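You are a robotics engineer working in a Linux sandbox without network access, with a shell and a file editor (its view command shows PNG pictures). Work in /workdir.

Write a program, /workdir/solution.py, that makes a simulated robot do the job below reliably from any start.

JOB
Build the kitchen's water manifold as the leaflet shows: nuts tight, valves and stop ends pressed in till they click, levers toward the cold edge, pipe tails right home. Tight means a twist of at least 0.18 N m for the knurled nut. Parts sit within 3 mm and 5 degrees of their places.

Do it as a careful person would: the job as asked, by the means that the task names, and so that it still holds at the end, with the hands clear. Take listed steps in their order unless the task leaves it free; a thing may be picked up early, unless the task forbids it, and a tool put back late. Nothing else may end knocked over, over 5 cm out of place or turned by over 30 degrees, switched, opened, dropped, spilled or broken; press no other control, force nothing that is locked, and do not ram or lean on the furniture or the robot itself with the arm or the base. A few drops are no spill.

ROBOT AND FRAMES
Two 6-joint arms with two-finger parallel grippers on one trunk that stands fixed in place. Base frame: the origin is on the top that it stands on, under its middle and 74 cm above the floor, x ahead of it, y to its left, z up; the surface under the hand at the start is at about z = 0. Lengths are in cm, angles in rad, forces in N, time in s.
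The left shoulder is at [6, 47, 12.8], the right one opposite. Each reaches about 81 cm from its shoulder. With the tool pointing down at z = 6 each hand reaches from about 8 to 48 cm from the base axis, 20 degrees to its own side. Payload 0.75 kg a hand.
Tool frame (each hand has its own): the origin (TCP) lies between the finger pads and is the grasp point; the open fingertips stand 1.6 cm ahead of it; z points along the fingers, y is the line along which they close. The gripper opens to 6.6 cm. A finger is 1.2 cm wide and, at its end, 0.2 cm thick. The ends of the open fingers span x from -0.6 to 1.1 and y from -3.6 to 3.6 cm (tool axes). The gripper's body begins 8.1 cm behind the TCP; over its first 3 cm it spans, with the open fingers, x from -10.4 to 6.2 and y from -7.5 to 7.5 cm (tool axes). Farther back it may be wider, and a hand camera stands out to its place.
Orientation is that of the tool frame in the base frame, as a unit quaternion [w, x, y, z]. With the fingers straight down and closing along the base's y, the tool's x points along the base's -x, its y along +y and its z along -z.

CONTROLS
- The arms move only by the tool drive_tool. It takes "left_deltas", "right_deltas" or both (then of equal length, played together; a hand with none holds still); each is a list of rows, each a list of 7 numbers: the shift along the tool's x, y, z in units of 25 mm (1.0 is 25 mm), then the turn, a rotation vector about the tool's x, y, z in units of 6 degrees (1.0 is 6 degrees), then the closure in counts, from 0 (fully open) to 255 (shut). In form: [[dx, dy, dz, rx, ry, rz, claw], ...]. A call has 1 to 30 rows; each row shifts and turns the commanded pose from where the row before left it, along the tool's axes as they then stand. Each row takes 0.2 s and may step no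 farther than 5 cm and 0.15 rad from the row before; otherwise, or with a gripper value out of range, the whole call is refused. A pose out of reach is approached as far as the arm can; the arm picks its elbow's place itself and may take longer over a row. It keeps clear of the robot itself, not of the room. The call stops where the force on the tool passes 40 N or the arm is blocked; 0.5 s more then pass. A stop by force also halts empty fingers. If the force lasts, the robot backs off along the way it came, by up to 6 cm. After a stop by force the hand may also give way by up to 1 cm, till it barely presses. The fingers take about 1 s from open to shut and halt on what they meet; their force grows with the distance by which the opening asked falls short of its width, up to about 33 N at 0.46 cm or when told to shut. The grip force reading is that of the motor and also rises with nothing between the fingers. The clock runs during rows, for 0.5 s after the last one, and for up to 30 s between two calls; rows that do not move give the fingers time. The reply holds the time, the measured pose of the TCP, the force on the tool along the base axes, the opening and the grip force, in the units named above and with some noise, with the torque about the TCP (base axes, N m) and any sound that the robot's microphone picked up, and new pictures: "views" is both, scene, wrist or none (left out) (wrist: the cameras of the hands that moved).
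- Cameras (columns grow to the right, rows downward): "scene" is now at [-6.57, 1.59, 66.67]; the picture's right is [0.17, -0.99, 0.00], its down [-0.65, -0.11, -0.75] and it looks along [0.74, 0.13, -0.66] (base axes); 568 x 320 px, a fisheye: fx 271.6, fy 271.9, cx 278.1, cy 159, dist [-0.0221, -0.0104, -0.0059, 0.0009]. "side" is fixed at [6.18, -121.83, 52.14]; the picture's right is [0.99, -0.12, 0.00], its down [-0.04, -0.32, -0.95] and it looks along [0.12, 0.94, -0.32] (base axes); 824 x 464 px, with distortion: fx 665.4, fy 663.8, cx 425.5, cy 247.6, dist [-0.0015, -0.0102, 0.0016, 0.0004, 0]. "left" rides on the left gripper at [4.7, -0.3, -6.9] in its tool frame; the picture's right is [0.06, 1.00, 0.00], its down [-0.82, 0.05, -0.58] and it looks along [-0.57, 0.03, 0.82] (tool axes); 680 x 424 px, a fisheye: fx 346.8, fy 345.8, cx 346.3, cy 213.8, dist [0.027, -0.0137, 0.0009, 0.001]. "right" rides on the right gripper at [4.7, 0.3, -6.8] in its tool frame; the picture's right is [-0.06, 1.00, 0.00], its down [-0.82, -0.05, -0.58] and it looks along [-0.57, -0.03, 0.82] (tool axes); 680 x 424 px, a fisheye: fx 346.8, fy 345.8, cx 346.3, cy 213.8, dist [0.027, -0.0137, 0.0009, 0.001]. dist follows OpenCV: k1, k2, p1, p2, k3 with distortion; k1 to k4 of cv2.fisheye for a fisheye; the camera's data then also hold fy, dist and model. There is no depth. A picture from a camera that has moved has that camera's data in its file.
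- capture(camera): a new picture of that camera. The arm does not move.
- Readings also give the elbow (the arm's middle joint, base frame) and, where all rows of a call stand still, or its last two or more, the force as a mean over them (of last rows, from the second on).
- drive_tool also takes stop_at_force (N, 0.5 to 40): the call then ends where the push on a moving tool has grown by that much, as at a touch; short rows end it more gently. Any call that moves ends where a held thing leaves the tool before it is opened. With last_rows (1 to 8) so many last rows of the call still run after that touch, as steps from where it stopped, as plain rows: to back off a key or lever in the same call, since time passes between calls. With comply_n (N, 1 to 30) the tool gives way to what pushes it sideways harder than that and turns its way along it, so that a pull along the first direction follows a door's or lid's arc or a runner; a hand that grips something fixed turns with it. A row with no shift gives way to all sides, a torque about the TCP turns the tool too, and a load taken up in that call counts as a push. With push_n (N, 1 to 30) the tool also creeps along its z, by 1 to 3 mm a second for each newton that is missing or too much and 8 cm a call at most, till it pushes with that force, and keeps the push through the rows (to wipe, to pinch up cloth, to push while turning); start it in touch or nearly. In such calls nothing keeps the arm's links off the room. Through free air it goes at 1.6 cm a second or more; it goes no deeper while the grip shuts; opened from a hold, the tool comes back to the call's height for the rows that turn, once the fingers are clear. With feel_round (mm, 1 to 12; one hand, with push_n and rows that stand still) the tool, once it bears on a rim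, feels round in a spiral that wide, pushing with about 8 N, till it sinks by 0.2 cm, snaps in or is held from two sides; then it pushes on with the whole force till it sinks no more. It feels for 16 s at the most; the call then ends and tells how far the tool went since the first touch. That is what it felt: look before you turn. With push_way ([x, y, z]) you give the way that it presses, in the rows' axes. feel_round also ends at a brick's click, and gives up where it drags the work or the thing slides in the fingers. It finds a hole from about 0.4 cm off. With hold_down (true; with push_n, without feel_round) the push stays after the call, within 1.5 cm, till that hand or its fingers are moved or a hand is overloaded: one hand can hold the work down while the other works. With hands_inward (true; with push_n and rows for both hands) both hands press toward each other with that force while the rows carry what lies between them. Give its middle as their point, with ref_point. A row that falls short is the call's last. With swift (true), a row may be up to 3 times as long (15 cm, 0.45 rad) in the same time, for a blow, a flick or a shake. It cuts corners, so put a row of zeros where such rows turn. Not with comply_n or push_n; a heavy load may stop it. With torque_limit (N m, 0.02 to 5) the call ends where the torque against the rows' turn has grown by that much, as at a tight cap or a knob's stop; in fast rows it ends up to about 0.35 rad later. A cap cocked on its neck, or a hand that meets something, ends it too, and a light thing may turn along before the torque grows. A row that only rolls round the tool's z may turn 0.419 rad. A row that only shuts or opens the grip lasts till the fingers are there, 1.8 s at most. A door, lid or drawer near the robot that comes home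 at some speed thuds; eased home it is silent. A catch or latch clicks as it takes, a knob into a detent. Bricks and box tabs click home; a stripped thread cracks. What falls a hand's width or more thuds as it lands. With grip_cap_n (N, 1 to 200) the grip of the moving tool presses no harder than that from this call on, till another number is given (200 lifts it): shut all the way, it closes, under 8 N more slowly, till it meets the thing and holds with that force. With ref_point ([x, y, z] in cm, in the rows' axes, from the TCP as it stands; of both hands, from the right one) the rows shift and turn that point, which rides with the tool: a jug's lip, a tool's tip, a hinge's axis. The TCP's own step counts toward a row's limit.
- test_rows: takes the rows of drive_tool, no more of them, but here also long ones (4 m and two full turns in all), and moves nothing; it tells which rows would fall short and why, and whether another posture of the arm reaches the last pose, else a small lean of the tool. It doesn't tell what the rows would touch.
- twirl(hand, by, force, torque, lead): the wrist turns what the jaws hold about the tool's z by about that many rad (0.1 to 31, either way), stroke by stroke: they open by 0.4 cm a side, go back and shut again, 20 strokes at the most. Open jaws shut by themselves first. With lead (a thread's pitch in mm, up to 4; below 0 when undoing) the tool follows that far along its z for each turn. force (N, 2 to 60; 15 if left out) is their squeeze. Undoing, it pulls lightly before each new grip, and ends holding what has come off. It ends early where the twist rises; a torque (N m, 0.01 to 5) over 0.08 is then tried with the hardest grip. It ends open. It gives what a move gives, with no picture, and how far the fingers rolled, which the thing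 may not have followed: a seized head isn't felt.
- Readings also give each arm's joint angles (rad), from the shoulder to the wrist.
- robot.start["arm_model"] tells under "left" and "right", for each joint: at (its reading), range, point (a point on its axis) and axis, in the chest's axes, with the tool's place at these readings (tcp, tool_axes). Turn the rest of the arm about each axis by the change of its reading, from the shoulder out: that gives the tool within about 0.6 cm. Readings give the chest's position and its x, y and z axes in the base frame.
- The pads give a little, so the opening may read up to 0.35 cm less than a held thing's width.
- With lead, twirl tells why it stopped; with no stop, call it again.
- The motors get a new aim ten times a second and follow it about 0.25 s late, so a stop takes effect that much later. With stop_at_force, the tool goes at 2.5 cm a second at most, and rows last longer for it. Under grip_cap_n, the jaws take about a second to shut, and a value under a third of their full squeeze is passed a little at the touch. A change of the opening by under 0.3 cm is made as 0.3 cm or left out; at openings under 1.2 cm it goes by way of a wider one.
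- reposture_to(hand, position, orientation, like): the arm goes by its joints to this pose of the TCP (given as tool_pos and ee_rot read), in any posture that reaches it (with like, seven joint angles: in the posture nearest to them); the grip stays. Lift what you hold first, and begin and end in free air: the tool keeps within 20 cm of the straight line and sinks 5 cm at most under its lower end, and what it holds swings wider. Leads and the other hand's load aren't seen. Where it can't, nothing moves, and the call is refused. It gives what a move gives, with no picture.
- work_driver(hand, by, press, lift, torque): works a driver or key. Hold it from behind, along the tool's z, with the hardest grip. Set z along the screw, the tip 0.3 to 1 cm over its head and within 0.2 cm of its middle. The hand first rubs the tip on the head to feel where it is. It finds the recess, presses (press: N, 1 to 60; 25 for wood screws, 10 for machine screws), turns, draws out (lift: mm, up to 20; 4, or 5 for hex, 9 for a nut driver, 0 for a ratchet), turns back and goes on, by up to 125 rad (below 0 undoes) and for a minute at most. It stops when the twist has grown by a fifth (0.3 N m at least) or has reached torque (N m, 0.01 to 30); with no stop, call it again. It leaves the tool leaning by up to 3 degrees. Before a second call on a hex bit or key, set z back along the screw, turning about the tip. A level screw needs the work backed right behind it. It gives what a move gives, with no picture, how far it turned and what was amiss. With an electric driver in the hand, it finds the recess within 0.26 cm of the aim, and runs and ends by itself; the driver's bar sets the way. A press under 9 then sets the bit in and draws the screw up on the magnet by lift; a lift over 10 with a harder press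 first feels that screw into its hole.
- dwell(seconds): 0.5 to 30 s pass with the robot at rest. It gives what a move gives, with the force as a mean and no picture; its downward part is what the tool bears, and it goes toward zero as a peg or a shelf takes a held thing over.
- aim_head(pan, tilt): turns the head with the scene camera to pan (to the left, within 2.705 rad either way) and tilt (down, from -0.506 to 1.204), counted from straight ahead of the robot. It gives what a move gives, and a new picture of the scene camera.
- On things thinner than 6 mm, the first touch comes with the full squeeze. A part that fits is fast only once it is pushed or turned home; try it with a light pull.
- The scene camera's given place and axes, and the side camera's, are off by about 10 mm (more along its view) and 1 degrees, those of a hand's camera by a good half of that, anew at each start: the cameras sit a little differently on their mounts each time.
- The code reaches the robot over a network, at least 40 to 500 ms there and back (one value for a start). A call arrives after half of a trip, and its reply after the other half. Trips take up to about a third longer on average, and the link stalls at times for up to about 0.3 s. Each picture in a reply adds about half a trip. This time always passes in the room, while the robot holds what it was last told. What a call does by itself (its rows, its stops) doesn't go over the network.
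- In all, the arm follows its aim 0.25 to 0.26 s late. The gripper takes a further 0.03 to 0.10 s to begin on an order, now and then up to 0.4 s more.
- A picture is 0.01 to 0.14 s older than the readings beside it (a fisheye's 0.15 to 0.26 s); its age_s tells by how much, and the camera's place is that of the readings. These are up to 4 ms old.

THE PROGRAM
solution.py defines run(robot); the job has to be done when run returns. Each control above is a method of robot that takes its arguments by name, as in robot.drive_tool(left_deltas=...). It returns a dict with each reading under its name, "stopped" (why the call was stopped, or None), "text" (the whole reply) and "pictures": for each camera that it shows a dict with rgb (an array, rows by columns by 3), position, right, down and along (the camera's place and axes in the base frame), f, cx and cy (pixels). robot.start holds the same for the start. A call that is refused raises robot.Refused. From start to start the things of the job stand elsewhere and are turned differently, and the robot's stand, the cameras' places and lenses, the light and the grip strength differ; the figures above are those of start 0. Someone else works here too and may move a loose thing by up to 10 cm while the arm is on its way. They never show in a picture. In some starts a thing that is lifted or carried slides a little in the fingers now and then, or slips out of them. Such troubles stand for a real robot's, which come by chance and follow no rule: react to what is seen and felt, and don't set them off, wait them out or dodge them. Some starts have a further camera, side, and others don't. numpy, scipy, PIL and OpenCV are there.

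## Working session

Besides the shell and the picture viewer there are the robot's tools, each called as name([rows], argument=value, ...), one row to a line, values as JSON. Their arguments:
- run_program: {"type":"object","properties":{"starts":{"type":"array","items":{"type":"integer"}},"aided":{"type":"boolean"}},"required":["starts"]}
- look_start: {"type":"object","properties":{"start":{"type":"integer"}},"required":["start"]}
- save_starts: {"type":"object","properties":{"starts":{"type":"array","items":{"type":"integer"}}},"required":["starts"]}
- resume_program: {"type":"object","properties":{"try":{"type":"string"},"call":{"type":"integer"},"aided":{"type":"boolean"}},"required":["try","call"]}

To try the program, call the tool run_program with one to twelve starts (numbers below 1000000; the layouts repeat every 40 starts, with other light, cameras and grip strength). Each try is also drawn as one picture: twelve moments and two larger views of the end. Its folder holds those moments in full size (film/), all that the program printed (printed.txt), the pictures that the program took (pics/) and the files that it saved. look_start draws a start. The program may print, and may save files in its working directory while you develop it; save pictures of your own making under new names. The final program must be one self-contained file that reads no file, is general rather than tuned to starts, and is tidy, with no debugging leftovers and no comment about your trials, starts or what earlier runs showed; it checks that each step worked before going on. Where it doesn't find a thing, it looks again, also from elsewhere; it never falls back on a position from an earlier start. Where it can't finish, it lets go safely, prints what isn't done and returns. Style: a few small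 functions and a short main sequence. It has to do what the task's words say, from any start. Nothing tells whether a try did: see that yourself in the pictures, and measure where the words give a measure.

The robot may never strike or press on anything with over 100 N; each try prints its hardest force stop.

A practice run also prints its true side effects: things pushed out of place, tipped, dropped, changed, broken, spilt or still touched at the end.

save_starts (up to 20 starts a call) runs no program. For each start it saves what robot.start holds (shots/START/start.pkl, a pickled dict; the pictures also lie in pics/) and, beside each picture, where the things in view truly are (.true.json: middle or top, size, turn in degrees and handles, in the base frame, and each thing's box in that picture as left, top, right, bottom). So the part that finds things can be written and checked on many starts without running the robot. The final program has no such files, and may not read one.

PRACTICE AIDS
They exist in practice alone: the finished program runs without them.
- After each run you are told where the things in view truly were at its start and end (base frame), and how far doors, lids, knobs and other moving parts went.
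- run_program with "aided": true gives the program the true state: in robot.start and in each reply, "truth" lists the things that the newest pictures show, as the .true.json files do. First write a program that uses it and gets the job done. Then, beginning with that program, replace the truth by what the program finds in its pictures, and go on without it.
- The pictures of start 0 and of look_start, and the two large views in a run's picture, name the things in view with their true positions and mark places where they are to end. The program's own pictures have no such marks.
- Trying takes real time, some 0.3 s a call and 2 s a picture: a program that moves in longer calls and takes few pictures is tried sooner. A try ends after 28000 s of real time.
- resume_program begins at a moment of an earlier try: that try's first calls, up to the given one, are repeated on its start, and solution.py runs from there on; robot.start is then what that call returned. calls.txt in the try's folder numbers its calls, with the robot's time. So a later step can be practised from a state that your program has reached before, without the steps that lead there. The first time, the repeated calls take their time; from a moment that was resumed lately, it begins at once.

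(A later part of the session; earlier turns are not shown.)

```bash
cd /workdir; cat src/i_plan.py src/j_moves.py
```

```text
# ---------------------------------------------------------------- planning

REGRIP, DETOUR = 2.0, 9.0
HUBS = np.array([shift(x, 0, 22) @ turn(*spin) for x in (22, 32) for spin in Rotation.random(150, 1).as_rotvec()])


def other(bench, arm):
    return bench.arms[arm is bench.arms[0]]


class Route:
    """Prices the ways of a part to one of its targets: straight, by way of a stand on which it is gripped anew,
    and by way of the other hand."""

    def __init__(self, bench, part, targets):
        self.bench, self.part, self.kind, self.targets = bench, part, KINDS[part.name], targets
        self.relief = Relief(bench.obstacles(part))
        self.stands = bench.stands(self.kind, self.relief)

    def effort(self, arm, poses, holds, in_air=False):
        """How awkward it is for the hand to have the part at each pose with each hold; infinite where it cannot."""
        tools = poses[:, None] @ holds["pose"]
        lean = np.arccos(np.clip(-tools[..., 2, 2], -1, 1))
        if in_air:
            room = np.minimum(arm.room(tools, self.part), arm.room(tools @ shift(z=-8), self.part))
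            able, costs = (room > 0.1) & (arm.sign * tools[..., 1, 2] < -0.3), 0.2 * lean
        else:
            room = np.minimum(arm.room(tools, self.part), arm.room(shift(z=2.5) @ tools, self.part))
            able, costs = (room > 0) & (lean < 0.8), lean + 3 * lean ** 2
        costs += np.interp(room, (0, 0.15, 0.35), (1.6, 0.4, 0)) + 0.02 * abs(arm.joints_for(tools)[..., 5]) + holds["price"]
        costs += 0.5 * max(0, self.bench.failures - 1) * np.random.random(costs.shape)
        for width in set(holds["width"]):
            some = able & (holds["width"] == width)
            costs[some] += self.relief.crowding(tools[some], hand_points(width + SPARE))
        return np.where(able, costs, np.inf)

    @cached_property
    def stand_costs(self):
        costs = np.full(len(self.stands), np.inf)
        for arm in self.bench.arms:
            onward = self.effort(arm, self.targets, self.kind.holds).min(0)
            able = np.isfinite(onward)
            costs = np.minimum(costs, (self.effort(arm, self.stands, self.kind.holds[able]) + onward[able]).min(1, initial=np.inf))
        return costs + REGRIP

    def set_down(self, arm, holds, by_stand):
        """For each hold the least cost to the end, and the place where the hand then sets the part down."""
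        places, costs = self.targets, self.effort(arm, self.targets, holds)
        if by_stand:
            useful = np.argsort(self.stand_costs)[:150]
            places = np.concatenate([places, self.stands[useful]])
            costs = np.vstack([costs, self.effort(arm, self.stands[useful], holds) + self.stand_costs[useful, None]])
        return costs.min(0), places[costs.argmin(0)]

    @cache
    def takings(self, taker):
        onward = self.set_down(taker, self.kind.holds, True)[0]
        holds = self.kind.holds[np.isfinite(onward)]
        return holds, self.effort(taker, HUBS, holds, True) + onward[np.isfinite(onward)]

    def pass_on(self, arm, hold):
        """The least cost to the end by way of the other hand, with the hub where they meet and that hand's hold."""
        holds, costs = self.takings(other(self.bench, arm))
        costs = costs + self.effort(arm, HUBS, hold[None], True) + REGRIP
        giver = Thing("hand", fingers(hold["width"] + SPARE) + HAND_BODY, hold["pose"])
        for k in np.flatnonzero(np.isfinite(costs).any(0)):
            free = giver.distance(apply(holds[k]["pose"], hand_points(holds[k]["width"] + SPARE))).min()
            costs[:, k] += np.inf if free < 0.15 else max(0, 1 - free)
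        if not np.isfinite(costs).any():
            return np.inf, None, None
        hub, k = np.unravel_index(costs.argmin(), costs.shape)
        return costs[hub, k], HUBS[hub], holds[k]

    def cheapest(self, offers):
        """Of the offers, each an arm with holds and their costs so far, the best: its cost, arm and hold,
        where to bring the part, and the other hand's hold if that is to take it there."""
        best = (np.inf,)
        for regrips in 0, 1:
            for arm, holds, costs in offers:
                if len(holds) and best[0] > regrips * REGRIP + costs.min():
                    onward, places = self.set_down(arm, holds, regrips > 0)
                    k = (costs + onward).argmin()
                    best = min(best, (costs[k] + onward[k], arm, holds[k], places[k], None), key=lambda plan: plan[0])
        for arm, holds, costs in offers:
            for k in np.argsort(costs)[:12]:
                if best[0] > 2 * REGRIP + costs[k]:
                    onward, hub, taken = self.pass_on(arm, holds[k])
                    best = min(best, (costs[k] + onward, arm, holds[k], hub, taken), key=lambda plan: plan[0])
        return best

    def plan(self):
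        """The best plan for the part as it rests or is held. Where it has no other, it names no place:
        the part is then to be laid down somewhere else first."""
        offers = [(arm, np.array([(arm.hold, arm.width, 0)], HOLD), np.zeros(1))
                  for arm in self.bench.arms if arm.held is self.part]
        for arm in [] if offers else self.bench.arms:
            costs = self.effort(arm, self.part.pose[None], self.kind.holds)[0]
            offers.append((arm, self.kind.holds[np.isfinite(costs)], costs[np.isfinite(costs)]))
        detours = [(DETOUR + costs.min(), arm, holds[costs.argmin()], None, None) for arm, holds, costs in offers if len(holds)]
        return min(self.cheapest(offers), *detours, (np.inf,), key=lambda plan: plan[0])


# ---------------------------------------------------------------- moves

SLIPS = [shift(x, 0, z) @ turn(y=angle * DEG) for x, z in ((0, 0), (0.7, 0), (-0.7, 0), (0, 0.7), (0, -0.7))
         for angle in range(-48, 49, 12)]
TRIES = [(0, 0), (0, 0), (0.14, 0), (-0.14, 0), (0, 0.14), (0, -0.14)]


def bulk(arm):
    """Points of the hand and of what it holds, in the tool's frame."""
    points = hand_points(round(arm.opening * 2) / 2)
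    return np.vstack([points, apply(inv(arm.hold), KINDS[arm.held.name].points)]) if arm.held else points


def travel(bench, arm, goal, **options):
    """Goes to the goal, or as little above it as need be, by a short way that keeps clear of everything."""
    def lifted(pose, height, hub=None):
        x, y, z = pose[:3, 3]
        return arm.within_reach(shift(*np.subtract(hub or (x, y), (x, y)), max(0, height - z)) @ pose)

    def price(path):
        poses = np.array([arm.pose_at(q) for q in path])
        headroom = relief.headroom(points @ poses[:, :3, :3].swapaxes(1, 2) + poses[:, None, :3, 3], 1.8).min(1)
        return len(path) + 10 * np.maximum(0, 1.5 - headroom).sum() + 500 * max(0, -0.05 - arm.room(poses).min())

    relief, points, start = Relief(bench.obstacles(arm.held)), bulk(arm), arm.pose_at(arm.aim)
    goal = arm.within_reach(goal)
    goal = lifted(goal, goal[2, 3] + min(6, 0.7 - relief.headroom(apply(goal, points), 0.6).min()))
    arm.align()
    arm.trim = np.zeros(6)
    paths = [arm.path([lifted(start, height), *(lifted(end, height, hub) for end in (start, goal) if hub),
                       lifted(goal, height), goal])
             for hub in (None, (30, 18 * arm.sign)) for height in (0, 12, 15, 18, 21, 24, 28)]
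    note("  travel", arm.side, goal[:3, 3], np.argmin([price(p) for p in paths]), min(map(price, paths)))
    arm.follow(min(paths, key=price), **options)


def look(bench, arm, goal):
    travel(bench, arm, goal, rest=2, views="wrist")
    return View(arm)


def check_hold(bench, arm, view):
    """Learns from the view how the held part sits in the fingers, in which it may have slid or swung.
    Returns whether it has done so."""
    pad, part = arm.pose @ shift(*PAD), arm.held
    seen = best_fit(part, view, bench.things(part), (0.01, 0.04, 0.02, 0.3, 0.05, 0.3), pad, SLIPS, 0.33 if part.name == "nut" else 0.55)
    slip = gap(pad, seen.pose @ inv(part.pose) @ pad)
    note("  held", seen.support, seen.seen, slip / U)
    part.pose = seen.pose @ lever_turn(seen, view, bench.things(part))
    arm.hold = inv(part.pose) @ arm.pose
    return norm(slip[:3]) > 5 * DEG or norm(slip[3:]) > 0.6


def from_cold_edge(bench, valve):
    """A view of a seated valve in which its lever shows against its body."""
    ahead = heading(bench.plate.pose[:, 1])
    ways = np.array(list(product((0, -0.35, 0.35), (0, -0.25, 0.25), (0, 0.25, 0.5))))
    goals = np.array([facing(middle(valve), ahead + swing, 0.15 - back, 17, roll, 0.34 + back) for swing, roll, back in ways])
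    prices = abs(ways).sum(1) + Relief(bench.obstacles()).crowding(goals, hand_points(FULL_OPENING))
    prices = np.array([prices + 10 * np.maximum(0, 0.15 - arm.room(goals)) + 0.3 * arm.at_home() for arm in bench.arms])
    side, way = np.unravel_index(prices.argmin(), prices.shape)
    note("  cold edge", side, ways[way], prices.min())
    take_turn(bench, bench.arms[side])
    travel(bench, bench.arms[side], goals[way])
    bench.arms[side].grip(FULL_OPENING, views="wrist")
    return View(bench.arms[side])


def survey(bench):
    """Looks over the whole bench, after repeated mishaps from other places than before."""
    views = []
    for arm in bench.arms:
        arm.grip(FULL_OPENING)
        for lookout in LOOKOUTS[arm.side]:
            spots = lookout + np.random.uniform(-1, 1, (20, 3)) * (7, 7, 50) * (bench.failures > 1)
            goals = [arm.within_reach(facing(np.array([x, y, 0]), azimuth * DEG, 0.1, 34)) for x, y, azimuth in spots]
            views.append(look(bench, arm, max(goals, key=lambda goal: min(arm.room(goal), 0.15))))
        travel(bench, arm, arm.home)
    bench.recognise(views)


def way_up(tool):
    """The steepest way along the pads."""
    return unit(UP - tool[2, 1] * tool[:3, 1])


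def aloof(tool):
    """A pose that is clear of a part between the fingers, and has it in view."""
    return shift(*2.5 * way_up(tool)) @ tool @ shift(z=-6.5)


def grasp(arm, part, hold, way):
    """Comes to the part against the way and grips it."""
    tool, width = part.pose @ hold["pose"], hold["width"]
    arm.grip(width + SPARE)
    arm.settle(shift(*2.5 * way) @ tool, way, 0.12)
    arm.move(tool, pace=0.5)
    short = way @ (arm.pose - tool)[:3, 3]
    if short > 0.12:
        arm.move(shift(*-short * way) @ tool)
    miss = gap(tool, arm.pose)
    arm.grip(0)
    note("  gripped", arm.opening, miss / U, gap(tool, arm.pose) / U)
    if abs(arm.opening + 0.1 - width) > 0.4:
        arm.grip(max(width, arm.opening) + SPARE)
        raise Mishap(f"the fingers missed the {part.name}")
    arm.held, arm.hold, arm.width = part, hold["pose"] @ step(miss * (0, 1, 0, 1, 0, 1)), width


def release(arm, way):
    arm.bear(0)
    arm.held = None
    arm.grip(arm.width + SPARE)
    arm.move(shift(*way) @ arm.pose_at(arm.aim), pace=1.0)


def take_turn(bench, arm):
    """Sends the other arm home."""
    idle = other(bench, arm)
    if not idle.at_home():
        travel(bench, idle, idle.home)


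def pick(bench, arm, part, hold):
    """Grips the part and lifts it, unless it is one that is screwed or pushed in and has entered its seat."""
    take_turn(bench, arm)
    arm.grip(hold["width"] + 2.5)
    view, frame = look(bench, arm, aloof(part.pose @ hold["pose"])), shift(*middle(part))
    shifts = [shift(*x * part.pose[:3, 0]) for x in np.arange(-part.high[0], part.high[0] + 0.1, 1.2)]
    seat = bench.seat_of(part)
    seen = best_fit(part, view, bench.things(part), (0.03, 0.03, 0.01 if seat else 0.2, 0.6, 0.6, 0.12), frame, shifts, 0.85)
    note("  spot", part.name, seen.support, seen.seen, gap(frame, seen.pose @ inv(part.pose) @ frame) / U)
    if seen.support < 0.42 or norm(middle(seen) - middle(part)) > 1.5:
        raise Mishap(f"the {part.name} is not where it was")
    part.pose = seen.pose if seat else seen.pose @ lever_turn(seen, view, bench.things(part))
    grasp(arm, part, hold, way_up(part.pose @ hold["pose"]))
    if not seat or seat.step < NUTS:
        arm.move(shift(z=2.5) @ part.pose @ arm.hold, pace=0.6)


def hand_over(bench, giver, hub, hold):
    part, taker = giver.held, other(bench, giver)
    take_turn(bench, giver)
    if check_hold(bench, giver, look(bench, giver, hub @ giver.hold)):
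        return
    taker.grip(hold["width"] + 2.5)
    travel(bench, taker, part.pose @ hold["pose"] @ shift(z=-12))
    taker.move(part.pose @ hold["pose"] @ shift(z=-6), rest=2, views="wrist")
    view, others = View(taker), [Thing("fingers", fingers(giver.opening), giver.pose)]
    seen = fit(part, [view], others, [0.03] * 3 + [0.5] * 3, 1.0)
    note("  offered", seen.support, seen.seen, gap(part.pose, seen.pose) / U)
    part.pose = seen.pose @ lever_turn(seen, view, others)
    grasp(taker, part, hold, -(part.pose @ hold["pose"])[:3, 2])
    release(giver, -9 * giver.pose[:3, 2])
    travel(bench, giver, giver.home)


def sink(arm, goal, force):
    """Lets the hand down toward the goal till it sticks and bears this force, or is pushed aside. It goes by steps
    and, once it meets resistance, by pressing. Returns its height above the goal."""
    start, height, stride = arm.pose, arm.pose[2, 3] - goal[2, 3], 0.55
    while height > -0.8 and norm((arm.pose - start)[:2, 3]) < 0.45 and arm.press <= force + 10:
        if arm.press:
            arm.bear(arm.press)
        else:
            arm.move(shift(z=height - stride) @ goal, pace=0.2)
        before, height = height, arm.pose[2, 3] - goal[2, 3]
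        stuck = before - height < 0.1
        note("  lower", float(arm.press), gap(goal @ inv(arm.hold), arm.held.pose) / U if arm.held else gap(goal, arm.pose) / U, arm.force, "snap" * arm.clicked)
        if stuck and arm.force[2] > force:
            break
        if arm.press:
            arm.press += 4 * stuck
        elif arm.force[2] > (7 if stuck else 12) or stride > 1.2:
            arm.aim, arm.press = arm.joints, 8
        else:
            stride += 0.25 * stuck
    return height


def shove(arm, goal, most):
    """Presses straight down, harder step by step up to this force, till there is a click."""
    for force in range(16, most + 1, 3):
        if arm.clicked or norm(arm.force) > 34 or arm.pose[2, 3] < goal[2, 3] - 0.7:
            break
        arm.bear(force)
        note("  poke", float(arm.press), (arm.pose - goal)[:3, 3], arm.force, arm.clicked, "held" * bool(arm.held))


def withstands_pull(arm):
    """Tells whether the held part stays down under a light pull."""
    arm.bear(0)
    limit = arm.pose[2, 3] + 0.4
    for _ in range(2):
        if arm.pose[2, 3] < limit:
            arm.bear(-8)
            note("  pull", arm.pose[2, 3] - limit + 0.4, arm.force)
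    stays = arm.pose[2, 3] < limit
    arm.bear(0)
    return stays


def take_aim(bench, arm, place, site):
    """Checks the hold and the site in the newest picture; returns where the place truly is."""
    view = View(arm)
    if check_hold(bench, arm, view):
        raise Mishap(f"the {arm.held.name} has slid in the fingers")
    return bench.centred(bench.locate(site, view) @ place, site, view) if site else place


def enter(bench, arm, place, site, force, short):
    """Brings the held part down to its place in the site, the things that are to take it, till it is at most
    this much short of it. It aims anew whenever it lands on a rim. Returns the true place."""
    entry = max(0, -Relief(bench.obstacles(arm.held)).headroom(apply(place, KINDS[arm.held.name].points), 0.45).min())
    look(bench, arm, shift(z=entry + 1) @ place @ arm.hold @ shift(-1.5, 0, -3.5))
    place = take_aim(bench, arm, place, site)
    arm.move(shift(z=entry + 2.7) @ place @ arm.hold, pace=1.5)
    for offset in TRIES:
        arm.move(shift(z=entry + 0.8) @ place @ arm.hold, pace=0.6, rest=1, views="wrist")
        place = take_aim(bench, arm, place, site)
        goal = shift(*offset) @ place @ arm.hold
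        arm.settle(shift(z=entry + 0.7) @ goal, UP, 0.08, inv(arm.hold)[:3, 3])
        if -0.8 < sink(arm, goal, force) < short:
            return shift(*offset) @ place
        arm.bear(0)
        arm.move(shift(z=max(1.5, goal[2, 3] + entry + 0.8 - arm.pose[2, 3])) @ arm.pose, pace=0.6)
    raise Mishap(f"the {arm.held.name} does not go in")


def set_aside(bench, arm, place):
    part = arm.held
    place = enter(bench, arm, place, [bench.rack] if part.name in PEG_FEET else [], 7, 0.7)
    release(arm, 2.5 * way_up(arm.pose))
    part.pose = place
    arm.move(arm.pose_at(arm.aim) @ shift(z=-5))


def lay_down(bench, arm):
    """Lets go of the held part just above a bare spot of the bench."""
    tool = hand_pose((0, 0, 0), 0)
    tool[2, 3] = 0.3 - apply(tool, bulk(arm))[:, 2].min()
    goals = bench.bare_spots(apply(tool, bulk(arm)), Relief(bench.obstacles(arm.held))) @ tool
    if len(goals):
        goal = goals[arm.room(goals).argmax()]
        travel(bench, arm, shift(z=3) @ goal)
        arm.move(goal, pace=0.5)
    release(arm, 6 * UP)


def carry(bench, part, targets):
    """Gets the part into a hand that can bring it to one of the targets; returns that arm and target."""
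    for _ in range(6):
        cost, *plan = Route(bench, part, targets).plan()
        if cost == np.inf:
            break
        arm, hold, place, taken = plan
        note("plan", part.name, cost, arm.side, "lean", place is None or np.arccos(-(place @ hold["pose"])[2, 2]) / DEG, place is None or place[:3, 3], taken is not None)
        if arm.held is not part:
            pick(bench, arm, part, hold)
        if place is None:
            lay_down(bench, arm)
        elif taken is not None:
            hand_over(bench, arm, place, taken)
        elif norm(place[:3, 3] - targets[0, :3, 3]) > 0.1:
            set_aside(bench, arm, place)
        else:
            return arm, place
    raise Mishap(f"the {part.name} is out of reach")
```

```bash
cd /workdir; cat src/k_job.py src/z_main.py dev/full.py dev/logger.py dev/build.sh
```

```text
# ---------------------------------------------------------------- the job

PATIENCE, NUT_POST = 9, 2.3


def clicked(bench):
    return any(arm.clicked for arm in bench.arms)


def targets(bench, seat, part):
    """The poses in which the part fits the seat. A nut may start with a slight lean."""
    pose, leans = bench.seat_pose(seat), [np.eye(4)]
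    for arm in bench.arms if seat.name == "nut" else []:
        axis = np.cross(unit((inv(pose) @ shift(*arm.shoulder))[:3, 3] * (1, 1, 0)), -UP)
        leans += [turn(*axis * angle * DEG) for angle in (2, 4, 6)]
    poses = np.concatenate([pose @ lean @ KINDS[seat.name].symmetry for lean in leans])
    return poses[[np.argmin([norm(gap(pose, part.pose)) for pose in poses])]] if bench.seat_of(part) else poses


def choose(bench):
    """The next seat and its part: one that has entered its seat, one that is in hand, or the easiest to bring."""
    parts, costs = [arm.held for arm in bench.arms if arm.held] or bench.loose, {}
    for part in filter(bench.seat_of, parts):
        return bench.seat_of(part), part
    for seat in bench.due_seats():
        if min(costs.values(), default=np.inf) > 2 * REGRIP:
            costs |= {(seat, part): Route(bench, part, targets(bench, seat, part)).plan()[0]
                      for part in parts if part.name == seat.name}
    if min(costs.values(), default=np.inf) == np.inf:
        raise Mishap(f"no {bench.due_seats()[0].name} is to be had")
    return min(costs, key=costs.get)


def free_rolls(bench, arm, tool):
    """The ends of the longest roll that the hand can make about its axis without coming near anything."""
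    relief, now = Relief(bench.obstacles(arm.held)), arm.wound(arm.joints_for(tool))
    rolls = np.linspace(-2.8, 2.8, 57)
    free = [relief.headroom(apply(tool @ turn(z=roll - now), skin(HAND_BODY, 1.5)), 1.2).min() > 0 for roll in rolls]
    first, last = max(np.flatnonzero(np.diff(np.r_[0, free, 0])).reshape(-1, 2), key=np.ptp, default=(0, 0))
    if last - first < 5:
        raise Mishap("there is no room to turn the nut")
    return rolls[first], rolls[last - 1]


def proves_tight(arm):
    """Turns on by tiny steps, and tells whether the twist stays well above what is asked."""
    twists = [0, 0]
    while len(twists) < 18 and min(twists[-2:]) < 0.34:
        arm.nudge(0.025)
        twists.append(arm.twist)
    note("  twists", np.array(twists), arm.opening)
    return np.minimum(twists[1:], twists[:-1]).max() > 0.26


def start_nut(bench, arm, seat, place, first, last):
    """Sets the held nut on its stud and turns it about its own axis till it has caught. Returns its true place."""
    for _ in range(3):
        place = place @ turn(z=arm.wound(arm.joints_for(place @ arm.hold)) - first)
        place = enter(bench, arm, place, bench.assembly(), seat.force, seat.short)
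        arm.move(shift(z=-0.3) @ arm.pose)
        arm.wind(last, inv(arm.hold)[:3, 3], torque_limit=0.15)
        if withstands_pull(arm):
            return place
        arm.move(shift(z=2) @ arm.pose, pace=1.0)
    raise Mishap("the nut does not catch the thread")


def screw_on(bench, arm, seat, place):
    """Turns the held nut down, stroke by stroke, till it is tight right from the start of a stroke."""
    def post():
        tool = place @ hand_pose((0, 0, NUT_POST), 0)
        return tool @ turn(z=arm.wound(arm.joints) - arm.wound(arm.joints_for(tool))) @ shift(-0.1)

    first, last = free_rolls(bench, arm, place @ arm.hold)
    if not (bench.seat_of(arm.held) and withstands_pull(arm)):
        place = start_nut(bench, arm, seat, place, first, last)
    for _ in range(int(80 / (last - first)) + 3):
        arm.bear(0)
        arm.grip(arm.width + SPARE)
        if norm((arm.pose - post())[:3, 3]) > 0.2:
            arm.settle(post(), UP, 0.12)
            arm.bear(0)
        arm.wind(first)
        note("  back", gap(post(), arm.pose) / U)
        arm.grip(0)
        arm.move(shift(z=-0.25) @ arm.pose)
        stopped = arm.wind(last, torque_limit=0.12) or arm.twist > 0.17
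        note("  stroke", gap(post(), arm.pose) / U, arm.twist, arm.opening, stopped, arm.wound(arm.joints) - first)
        if stopped and arm.wound(arm.joints) < first + (last - first) / 3 and proves_tight(arm):
            return
    raise Mishap("the nut does not get tight")


def bed(bench, arm, seat, place):
    """Lowers a manifold into its cradles clear of their high end wall, and then slides it up to that wall."""
    goal = enter(bench, arm, place @ shift(-0.3), bench.assembly(), seat.force, seat.short) @ shift(0.5) @ arm.hold
    arm.bear(0)
    arm.move(shift(z=arm.pose[2, 3] - goal[2, 3]) @ goal, pace=0.2)
    sink(arm, goal, seat.force)


def put_in(bench, arm, seat, place):
    """Lets the held part down into its seat, or sets it right if it has entered that already."""
    if bench.seat_of(arm.held):
        sink(arm, place @ arm.hold, seat.force)
    else:
        place = enter(bench, arm, place, bench.assembly(), seat.force, seat.short)
    if seat.step >= PUSH_FITS:
        shove(arm, place @ arm.hold, 31)


def press_home(bench, arm, seat, part):
    """Presses on the part's rim with both fingertips."""
    tool, top = arm.pose_at(arm.aim), apply(part.pose, (0, 0, part.high[2]))
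    tip, proud = np.array([0.4 - np.clip(6 * tool[2, 0], -0.45, 0.45), 0, 1.6]), part.pose[2, 3] - seat.z
    goal = shift(*top - proud * UP - apply(tool, tip)) @ tool
    arm.grip(1.2 if seat.name == "pipe" else 1.7)
    arm.settle(shift(z=proud + 0.8) @ goal, UP, 0.1, tip)
    sink(arm, goal, 8)
    with suppress(Mishap):
        shove(arm, goal, 34)
    arm.bear(0)
    arm.move(shift(z=proud + 0.8) @ goal, pace=0.6)
    arm.grip(part.high[0] * 2 + SPARE)
    part.pose = bench.seat_pose(seat)


def inspect(bench, seat, part, view):
    """Finds how the part sits in its seat; returns how far it is off its place."""
    bench.locate([*bench.assembly(), part], view)
    seen = best_fit(part, view, bench.things(part), (0.02, 0.02, 0.03, 0.5, 0.5, 0.3), part.pose)
    if seen.support < 0.35 or not bench.seat_of(seen):
        raise Mishap(f"the {part.name} is not in its seat")
    part.pose = seen.pose @ lever_turn(seen, view, bench.things(part))
    miss = gap(bench.seat_pose(seat), part.pose)
    note("RESULT", *seat[1:4], seen.support, seen.seen, miss / U)
    return miss


def is_home(bench, arm, seat, part):
    """Draws the hand back from the part that it has let go, and tells whether that is right down in its seat."""
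    place = bench.seat_pose(seat)
    part.pose = shift(z=np.clip(part.pose[2, 3] - place[2, 3], 0, 1)) @ place
    arm.move(arm.pose_at(arm.aim) @ shift(z=-6.5), rest=2, views="wrist")
    miss = inspect(bench, seat, part, View(arm))
    return miss[5] < seat.high if seat.high else clicked(bench)


def is_square(bench, seat, part):
    if "valve" in part.name:
        inspect(bench, seat, part, from_cold_edge(bench, part))
    return abs(gap(bench.seat_pose(seat), part.pose)[2]) < 3 * DEG or len(KINDS[part.name].symmetry) > 2


def seat_part(bench, seat, part):
    arm, place = carry(bench, part, targets(bench, seat, part))
    {1: bed, NUTS: screw_on}.get(seat.step, put_in)(bench, arm, seat, place)
    release(arm, 2.5 * way_up(arm.pose))
    for presses in range(3):
        if is_home(bench, arm, seat, part):
            return
        if seat.step < PUSH_FITS or presses == 2:
            raise Mishap(f"the {part.name} is not home")
        press_home(bench, arm, seat, part)


def install(bench):
    seat, part = choose(bench)
    for _ in range(3):
        seat_part(bench, seat, part)
        if is_square(bench, seat, part):
            return bench.accept(seat, part)
    raise Mishap(f"the {part.name} is not square")


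def clear_hands(bench, keep):
    """Draws the hands back from the work. A part that is not in a seat is kept in hand, or else laid down."""
    for arm in sorted(bench.arms, key=lambda arm: bool(arm.held)):
        if arm.held and not bench.seat_of(arm.held):
            arm.bear(0)
            arm.move(shift(z=3) @ arm.pose, pace=1.0)
            if keep:
                continue
            lay_down(bench, arm)
        elif not arm.at_home():
            arm.width = max(arm.opening, arm.width * bool(arm.held))
            release(arm, -9 * arm.pose[:3, 2])
        travel(bench, arm, arm.home)


def work(bench):
    """Gets ready, as far as that is needed at first or after a mishap, and fits the next part."""
    if bench.failures:
        clear_hands(bench, keep=bench.failures % 4)
    if not bench.plate:
        bench.plate = calibrate(bench.arms)
        calibrated(bench)
    if not bench.rack or bench.failures and not any(arm.held for arm in bench.arms):
        survey(bench)
        checkpoint(bench)
    install(bench)


def build(bench):
    refused = bench.arms[0].robot.Refused
    while len(bench.fitted) < len(SEATS) and bench.failures < PATIENCE:
        try:
            work(bench)
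            bench.failures = 0
        except (Mishap, refused) as mishap:
            print("Trying again:", str(mishap)[:60])
            note("MISHAP", mishap)
            bench.failures += 1
        checkpoint(bench)
    with suppress(Mishap, refused):
        clear_hands(bench, keep=False)
    left = [seat.name for seat in SEATS if seat not in bench.fitted]
    print("Not fitted: " + ", ".join(left) if left else "The manifold is built.")


def run(robot):
    build(Bench([Arm(robot, "left"), Arm(robot, "right")]))
def main(robot):
    build(Bench([Arm(robot, "left"), Arm(robot, "right")]))

import pickle, sys, time, traceback
np.set_printoptions(precision=2, suppress=True, linewidth=200)
class Logger:
    def __init__(s,robot):
        s._r=robot; s.start=robot.start; s.Refused=robot.Refused; s.log=[('start',{},s.strip(robot.start))]; s.truth=robot.start.get('truth'); s.n=0
    def strip(s,r):
        r=dict(r); r['pictures']={k:{a:b for a,b in v.items() if a!='rgb'} for k,v in r.get('pictures',{}).items()}; return r
    def __getattr__(s,n):
        def f(**kw):
            r=getattr(s._r,n)(**kw); s.log.append((n,kw,s.strip(r))); s.truth=r.get('truth',s.truth); s.n+=1; return r
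        return f
    def save(s): pickle.dump(s.log,open('log.pkl','wb'))
LOG=[]
def run(robot):
    robot=Logger(robot); LOG.append(robot)
    try: main(robot)
    except Exception: note('CRASH',traceback.format_exc()); print(traceback.format_exc()[-500:])
    finally: robot.save(); print('calls',robot.n,'cpu %.0f'%time.process_time())
def note(*a):
    with open('notes.txt','a') as f: print(LOG[0].n+LOG[0].n0,*[round(float(x),2) if isinstance(x,(float,np.floating)) else x for x in a],file=f)
def checkpoint(B):
    if not B.rack: return
    r=B.arms[0].robot; T=lambda t:(t.name,t.pose)
    pickle.dump(dict(arms=[{k:getattr(a,k) for k in ('offsets','mount','trim','claw','command','aim','lead','known','hold','width')}|{'held':B.loose.index(a.held) if a.held else None} for a in B.arms],plate=B.plate.pose,rack=B.rack.pose,behind=B.fixtures[1].pose,loose=[T(t) for t in B.loose],fitted={SEATS.index(s):T(t) for s,t in B.fitted.items()}),open('ck%d.pkl'%(r.n+r.n0),'wb'))
    note('checkpoint',len(B.fitted),'t=%.0f'%B.arms[0].robot.log[-1][2]['time'],'cpu=%.0f'%time.process_time()); r.save()
Logger.n0=0
def restore(robot,f):
    d=pickle.load(open('/workdir/runs/'+f,'rb')); arms=[Arm(robot,'left'),Arm(robot,'right')]; robot.n0=int(f.split('ck')[-1][:-4])
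    B=Bench(arms); B.plate=Thing('plate',plate(),d['plate']); B.rack=Thing('rack',rack(),d['rack']); B.fixtures.append(Thing('behind',TRAY_AND_LEAFLET,d['behind']))
    B.loose=[Thing(n,KINDS[n].solids,p) for n,p in d['loose']]; B.fitted={SEATS[k]:Thing(n,KINDS[n].solids,p) for k,(n,p) in d['fitted'].items()}
    for a,s in zip(arms,d['arms']): a.__dict__.update(s); a.held=None if s['held'] is None else B.loose[s['held']]
    pickle.dump({a.side:(a.offsets,a.mount) for a in arms}|{'plate':B.plate.pose},open('cal.pkl','wb'))
    return B
def calibrated(B):
    pickle.dump({a.side:(a.offsets,a.mount) for a in B.arms}|{'plate':B.plate.pose},open('cal.pkl','wb')); note('calibrated')
U=np.array([DEG]*3+[1]*3)
#!/bin/bash
# usage: build.sh [experiment.py]
cd /workdir
if [ -n "$1" ]; then cat src/[a-x]_*.py dev/logger.py "$@" > solution.py; else cat src/*.py > solution.py; fi
```

```bash
cd /workdir; cat dev/t30.py; cat dev/n.sh; cat dev/plan40.py | head -60
```

```text
from plan40 import *
for s in range(40):
    B=world(s); B.loose=[]
    for seat in SEATS[:4]: B.fitted[seat]=Thing(seat.name,KINDS[seat.name].solids,B.seat_pose(seat))
    for seat in SEATS[4:6]:
        P=B.seat_pose(seat)
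        if norm(P[:2,3])<16:
            try: r=np.round(free_rolls(B,B.arms[0],P@hand_pose((0,0,NUT_POST),0)),1)
            except Exception as e: r=e
            print(s,P[:2,3],r)
#!/bin/bash
# n.sh RUN FIRST LAST [exclude-regex]
awk -v a=$2 -v b=$3 '$1>=a && $1<=b' /workdir/runs/$1/notes.txt | grep -v -E "cand|settle|travel| cal |${4:-zzzz}" | sed -E 's/ +/ /g; s/\[ /[/g' | cut -c1-${W:-150}
from lib import *
import time
NAMES={'hot manifold':'hot manifold','cold manifold':'cold manifold','pipe tail':'pipe','bridge clamp':'clamp','red stem valve':'red valve','blue stem valve':'blue valve','stop end':'stop end'}
def world(s):
    st=load(s); T={}
    for f in glob.glob(f'/workdir/shots/{s}/pics/*.true.json'):
        d=json.load(open(f))
        for t in (d['things'] if isinstance(d,dict) else d): T[(t['name'],tuple(t['centre']))]=t
    T=list(T.values()); arms=[Arm(Fake(st),k) for k in ('left','right')]
    p=[t for t in T if 'plate' in t['name']][0]
    B=Bench(arms); B.plate=Thing('plate',plate(),shift(*p['centre'][:2])@turn(z=p['yaw']*DEG))
    pipes=[t['centre'] for t in T if t['name']=='pipe tail']; R=shift(max(c[0] for c in pipes)-6.4,max(c[1] for c in pipes)-10.8)
    B.rack=Thing('rack',rack(),R); B.fixtures.append(Thing('b',TRAY_AND_LEAFLET,R))
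    def add(n,P): B.loose.append(Thing(n,KINDS[n].solids,P))
    for t in T:
        n=NAMES.get(t['name']); c=np.array(t['centre']); Y=turn(z=t['yaw']*DEG)
        if n and 'manifold' in n: add(n,shift(*c)@Y@shift(1.62,0,-2.15))
        if n=='clamp': add(n,shift(*c)@Y@turn(x=np.pi*(t['tilt']>90))@shift(z=-.7))
        if n and 'valve' in n and t['tilt']>45: 
            th=Thing(n,KINDS[n].solids,np.eye(4)); P=Y@turn(z=LY)@lying(1.3,6,ROLL*DEG); add(n,shift(*(c-apply(P,(0,-.5,3)))[:2])@P)
    for k in range(6): add('pipe',R@shift(*[(0,-5.4),(0,-10.8),(6.4,10.8),(6.4,5.4),(6.4,0),(6.4,-5.4)][k],.8))
    add('stop end',R@shift(-6.4,-5.4,1.2)); add('stop end',R@shift(0,0,1.2))
    for n,spots in (('red valve',[(-6.4,10.8),(-6.4,5.4),(-6.4,0)]),('blue valve',[(0,10.8),(0,5.4),(-6.4,-10.8)])):
        for x,y in spots[:B.missing(n)]: add(n,R@shift(x,y,1.2)@turn(z=-np.pi/2))
    for x,y in (14.5,59),(14.5,56): add('nut',R@shift(x,y,.8))
    return B
LY=np.pi/2; ROLL=25
import lib; lib.note=lambda *a:None
if __name__=='__main__':
  for s in map(int,sys.argv[1:]):
    B=world(s); t0=time.time(); out=[]
    while seats:=B.due_seats():
        try: seat,part=choose(B)
        except Mishap: seat=seats[0]; part=[p for p in B.loose if p.name==seat.name][0]
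        T=targets(B,seat,part); tag=''
        for _ in range(6):
            cost,*plan=Route(B,part,T).plan()
            if cost==np.inf: tag+='FAIL'; break
            arm,hold,place,taken=plan; tag+='%s%s'%('' if tag else '%.1f'%cost,arm.side[0]); arm.held,arm.hold,arm.width=part,hold['pose'],hold['width']
            if place is None:
                tool=hand_pose((0,0,0),0); arm.opening=hold['width']; tool[2,3]=.3-apply(tool,bulk(arm))[:,2].min(); G=B.bare_spots(apply(tool,bulk(arm)),Relief(B.obstacles(part)))@tool; part.pose=G[arm.room(G).argmax()]@inv(arm.hold); arm.held=None; tag+='L'; print(middle(part),part.pose[2,:3])
            elif taken is not None: o=other(B,arm); arm.held=None; o.held,o.hold,o.width=part,taken['pose'],taken['width']; tag+='H'
            elif norm(place[:3,3]-T[0,:3,3])>.1: arm.held=None; part.pose=place; tag+='S'
            else: tag+='%.0f'%(np.arccos(-(place@hold['pose'])[2,2]-1e-9)/DEG); arm.held=None; break
        for a in B.arms: a.held=None
        part.pose=B.seat_pose(seat); B.loose.remove(part); B.fitted[seat]=part
        if len(tag)>5 or float(tag[:3] if tag[0]!='F' else 9)>.6 or seat.name=='nut' and tag[-1]!='0': out.append(seat.name[:3]+':'+tag)
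    print(s,'%.0fs'%(time.time()-t0),' '.join(out),flush=True)
```

```bash
cd /workdir; sed -i 's/skin(HAND_BODY, 1.5)), 1.2).min() > 0 for roll/skin(HAND_BODY, 1.5)), 0.9).min() > 0 for roll/' src/k_job.py; cd dev; timeout 300 python3 t30.py; cd ..; dev/build.sh dev/full.py; python3 -c "
import ast;ast.parse(open('solution.py').read())"; python3 -m pyflakes solution.py 2>/dev/null | head
```

```text
2 [11.84 10.44] [-2.8  2.8]
4 [ 9.3  -0.81] [-2.2 -0.6]
5 [12.69  8.02] [-2.8  2.8]
24 [13.78  2.57] [-2.8  2.8]
```

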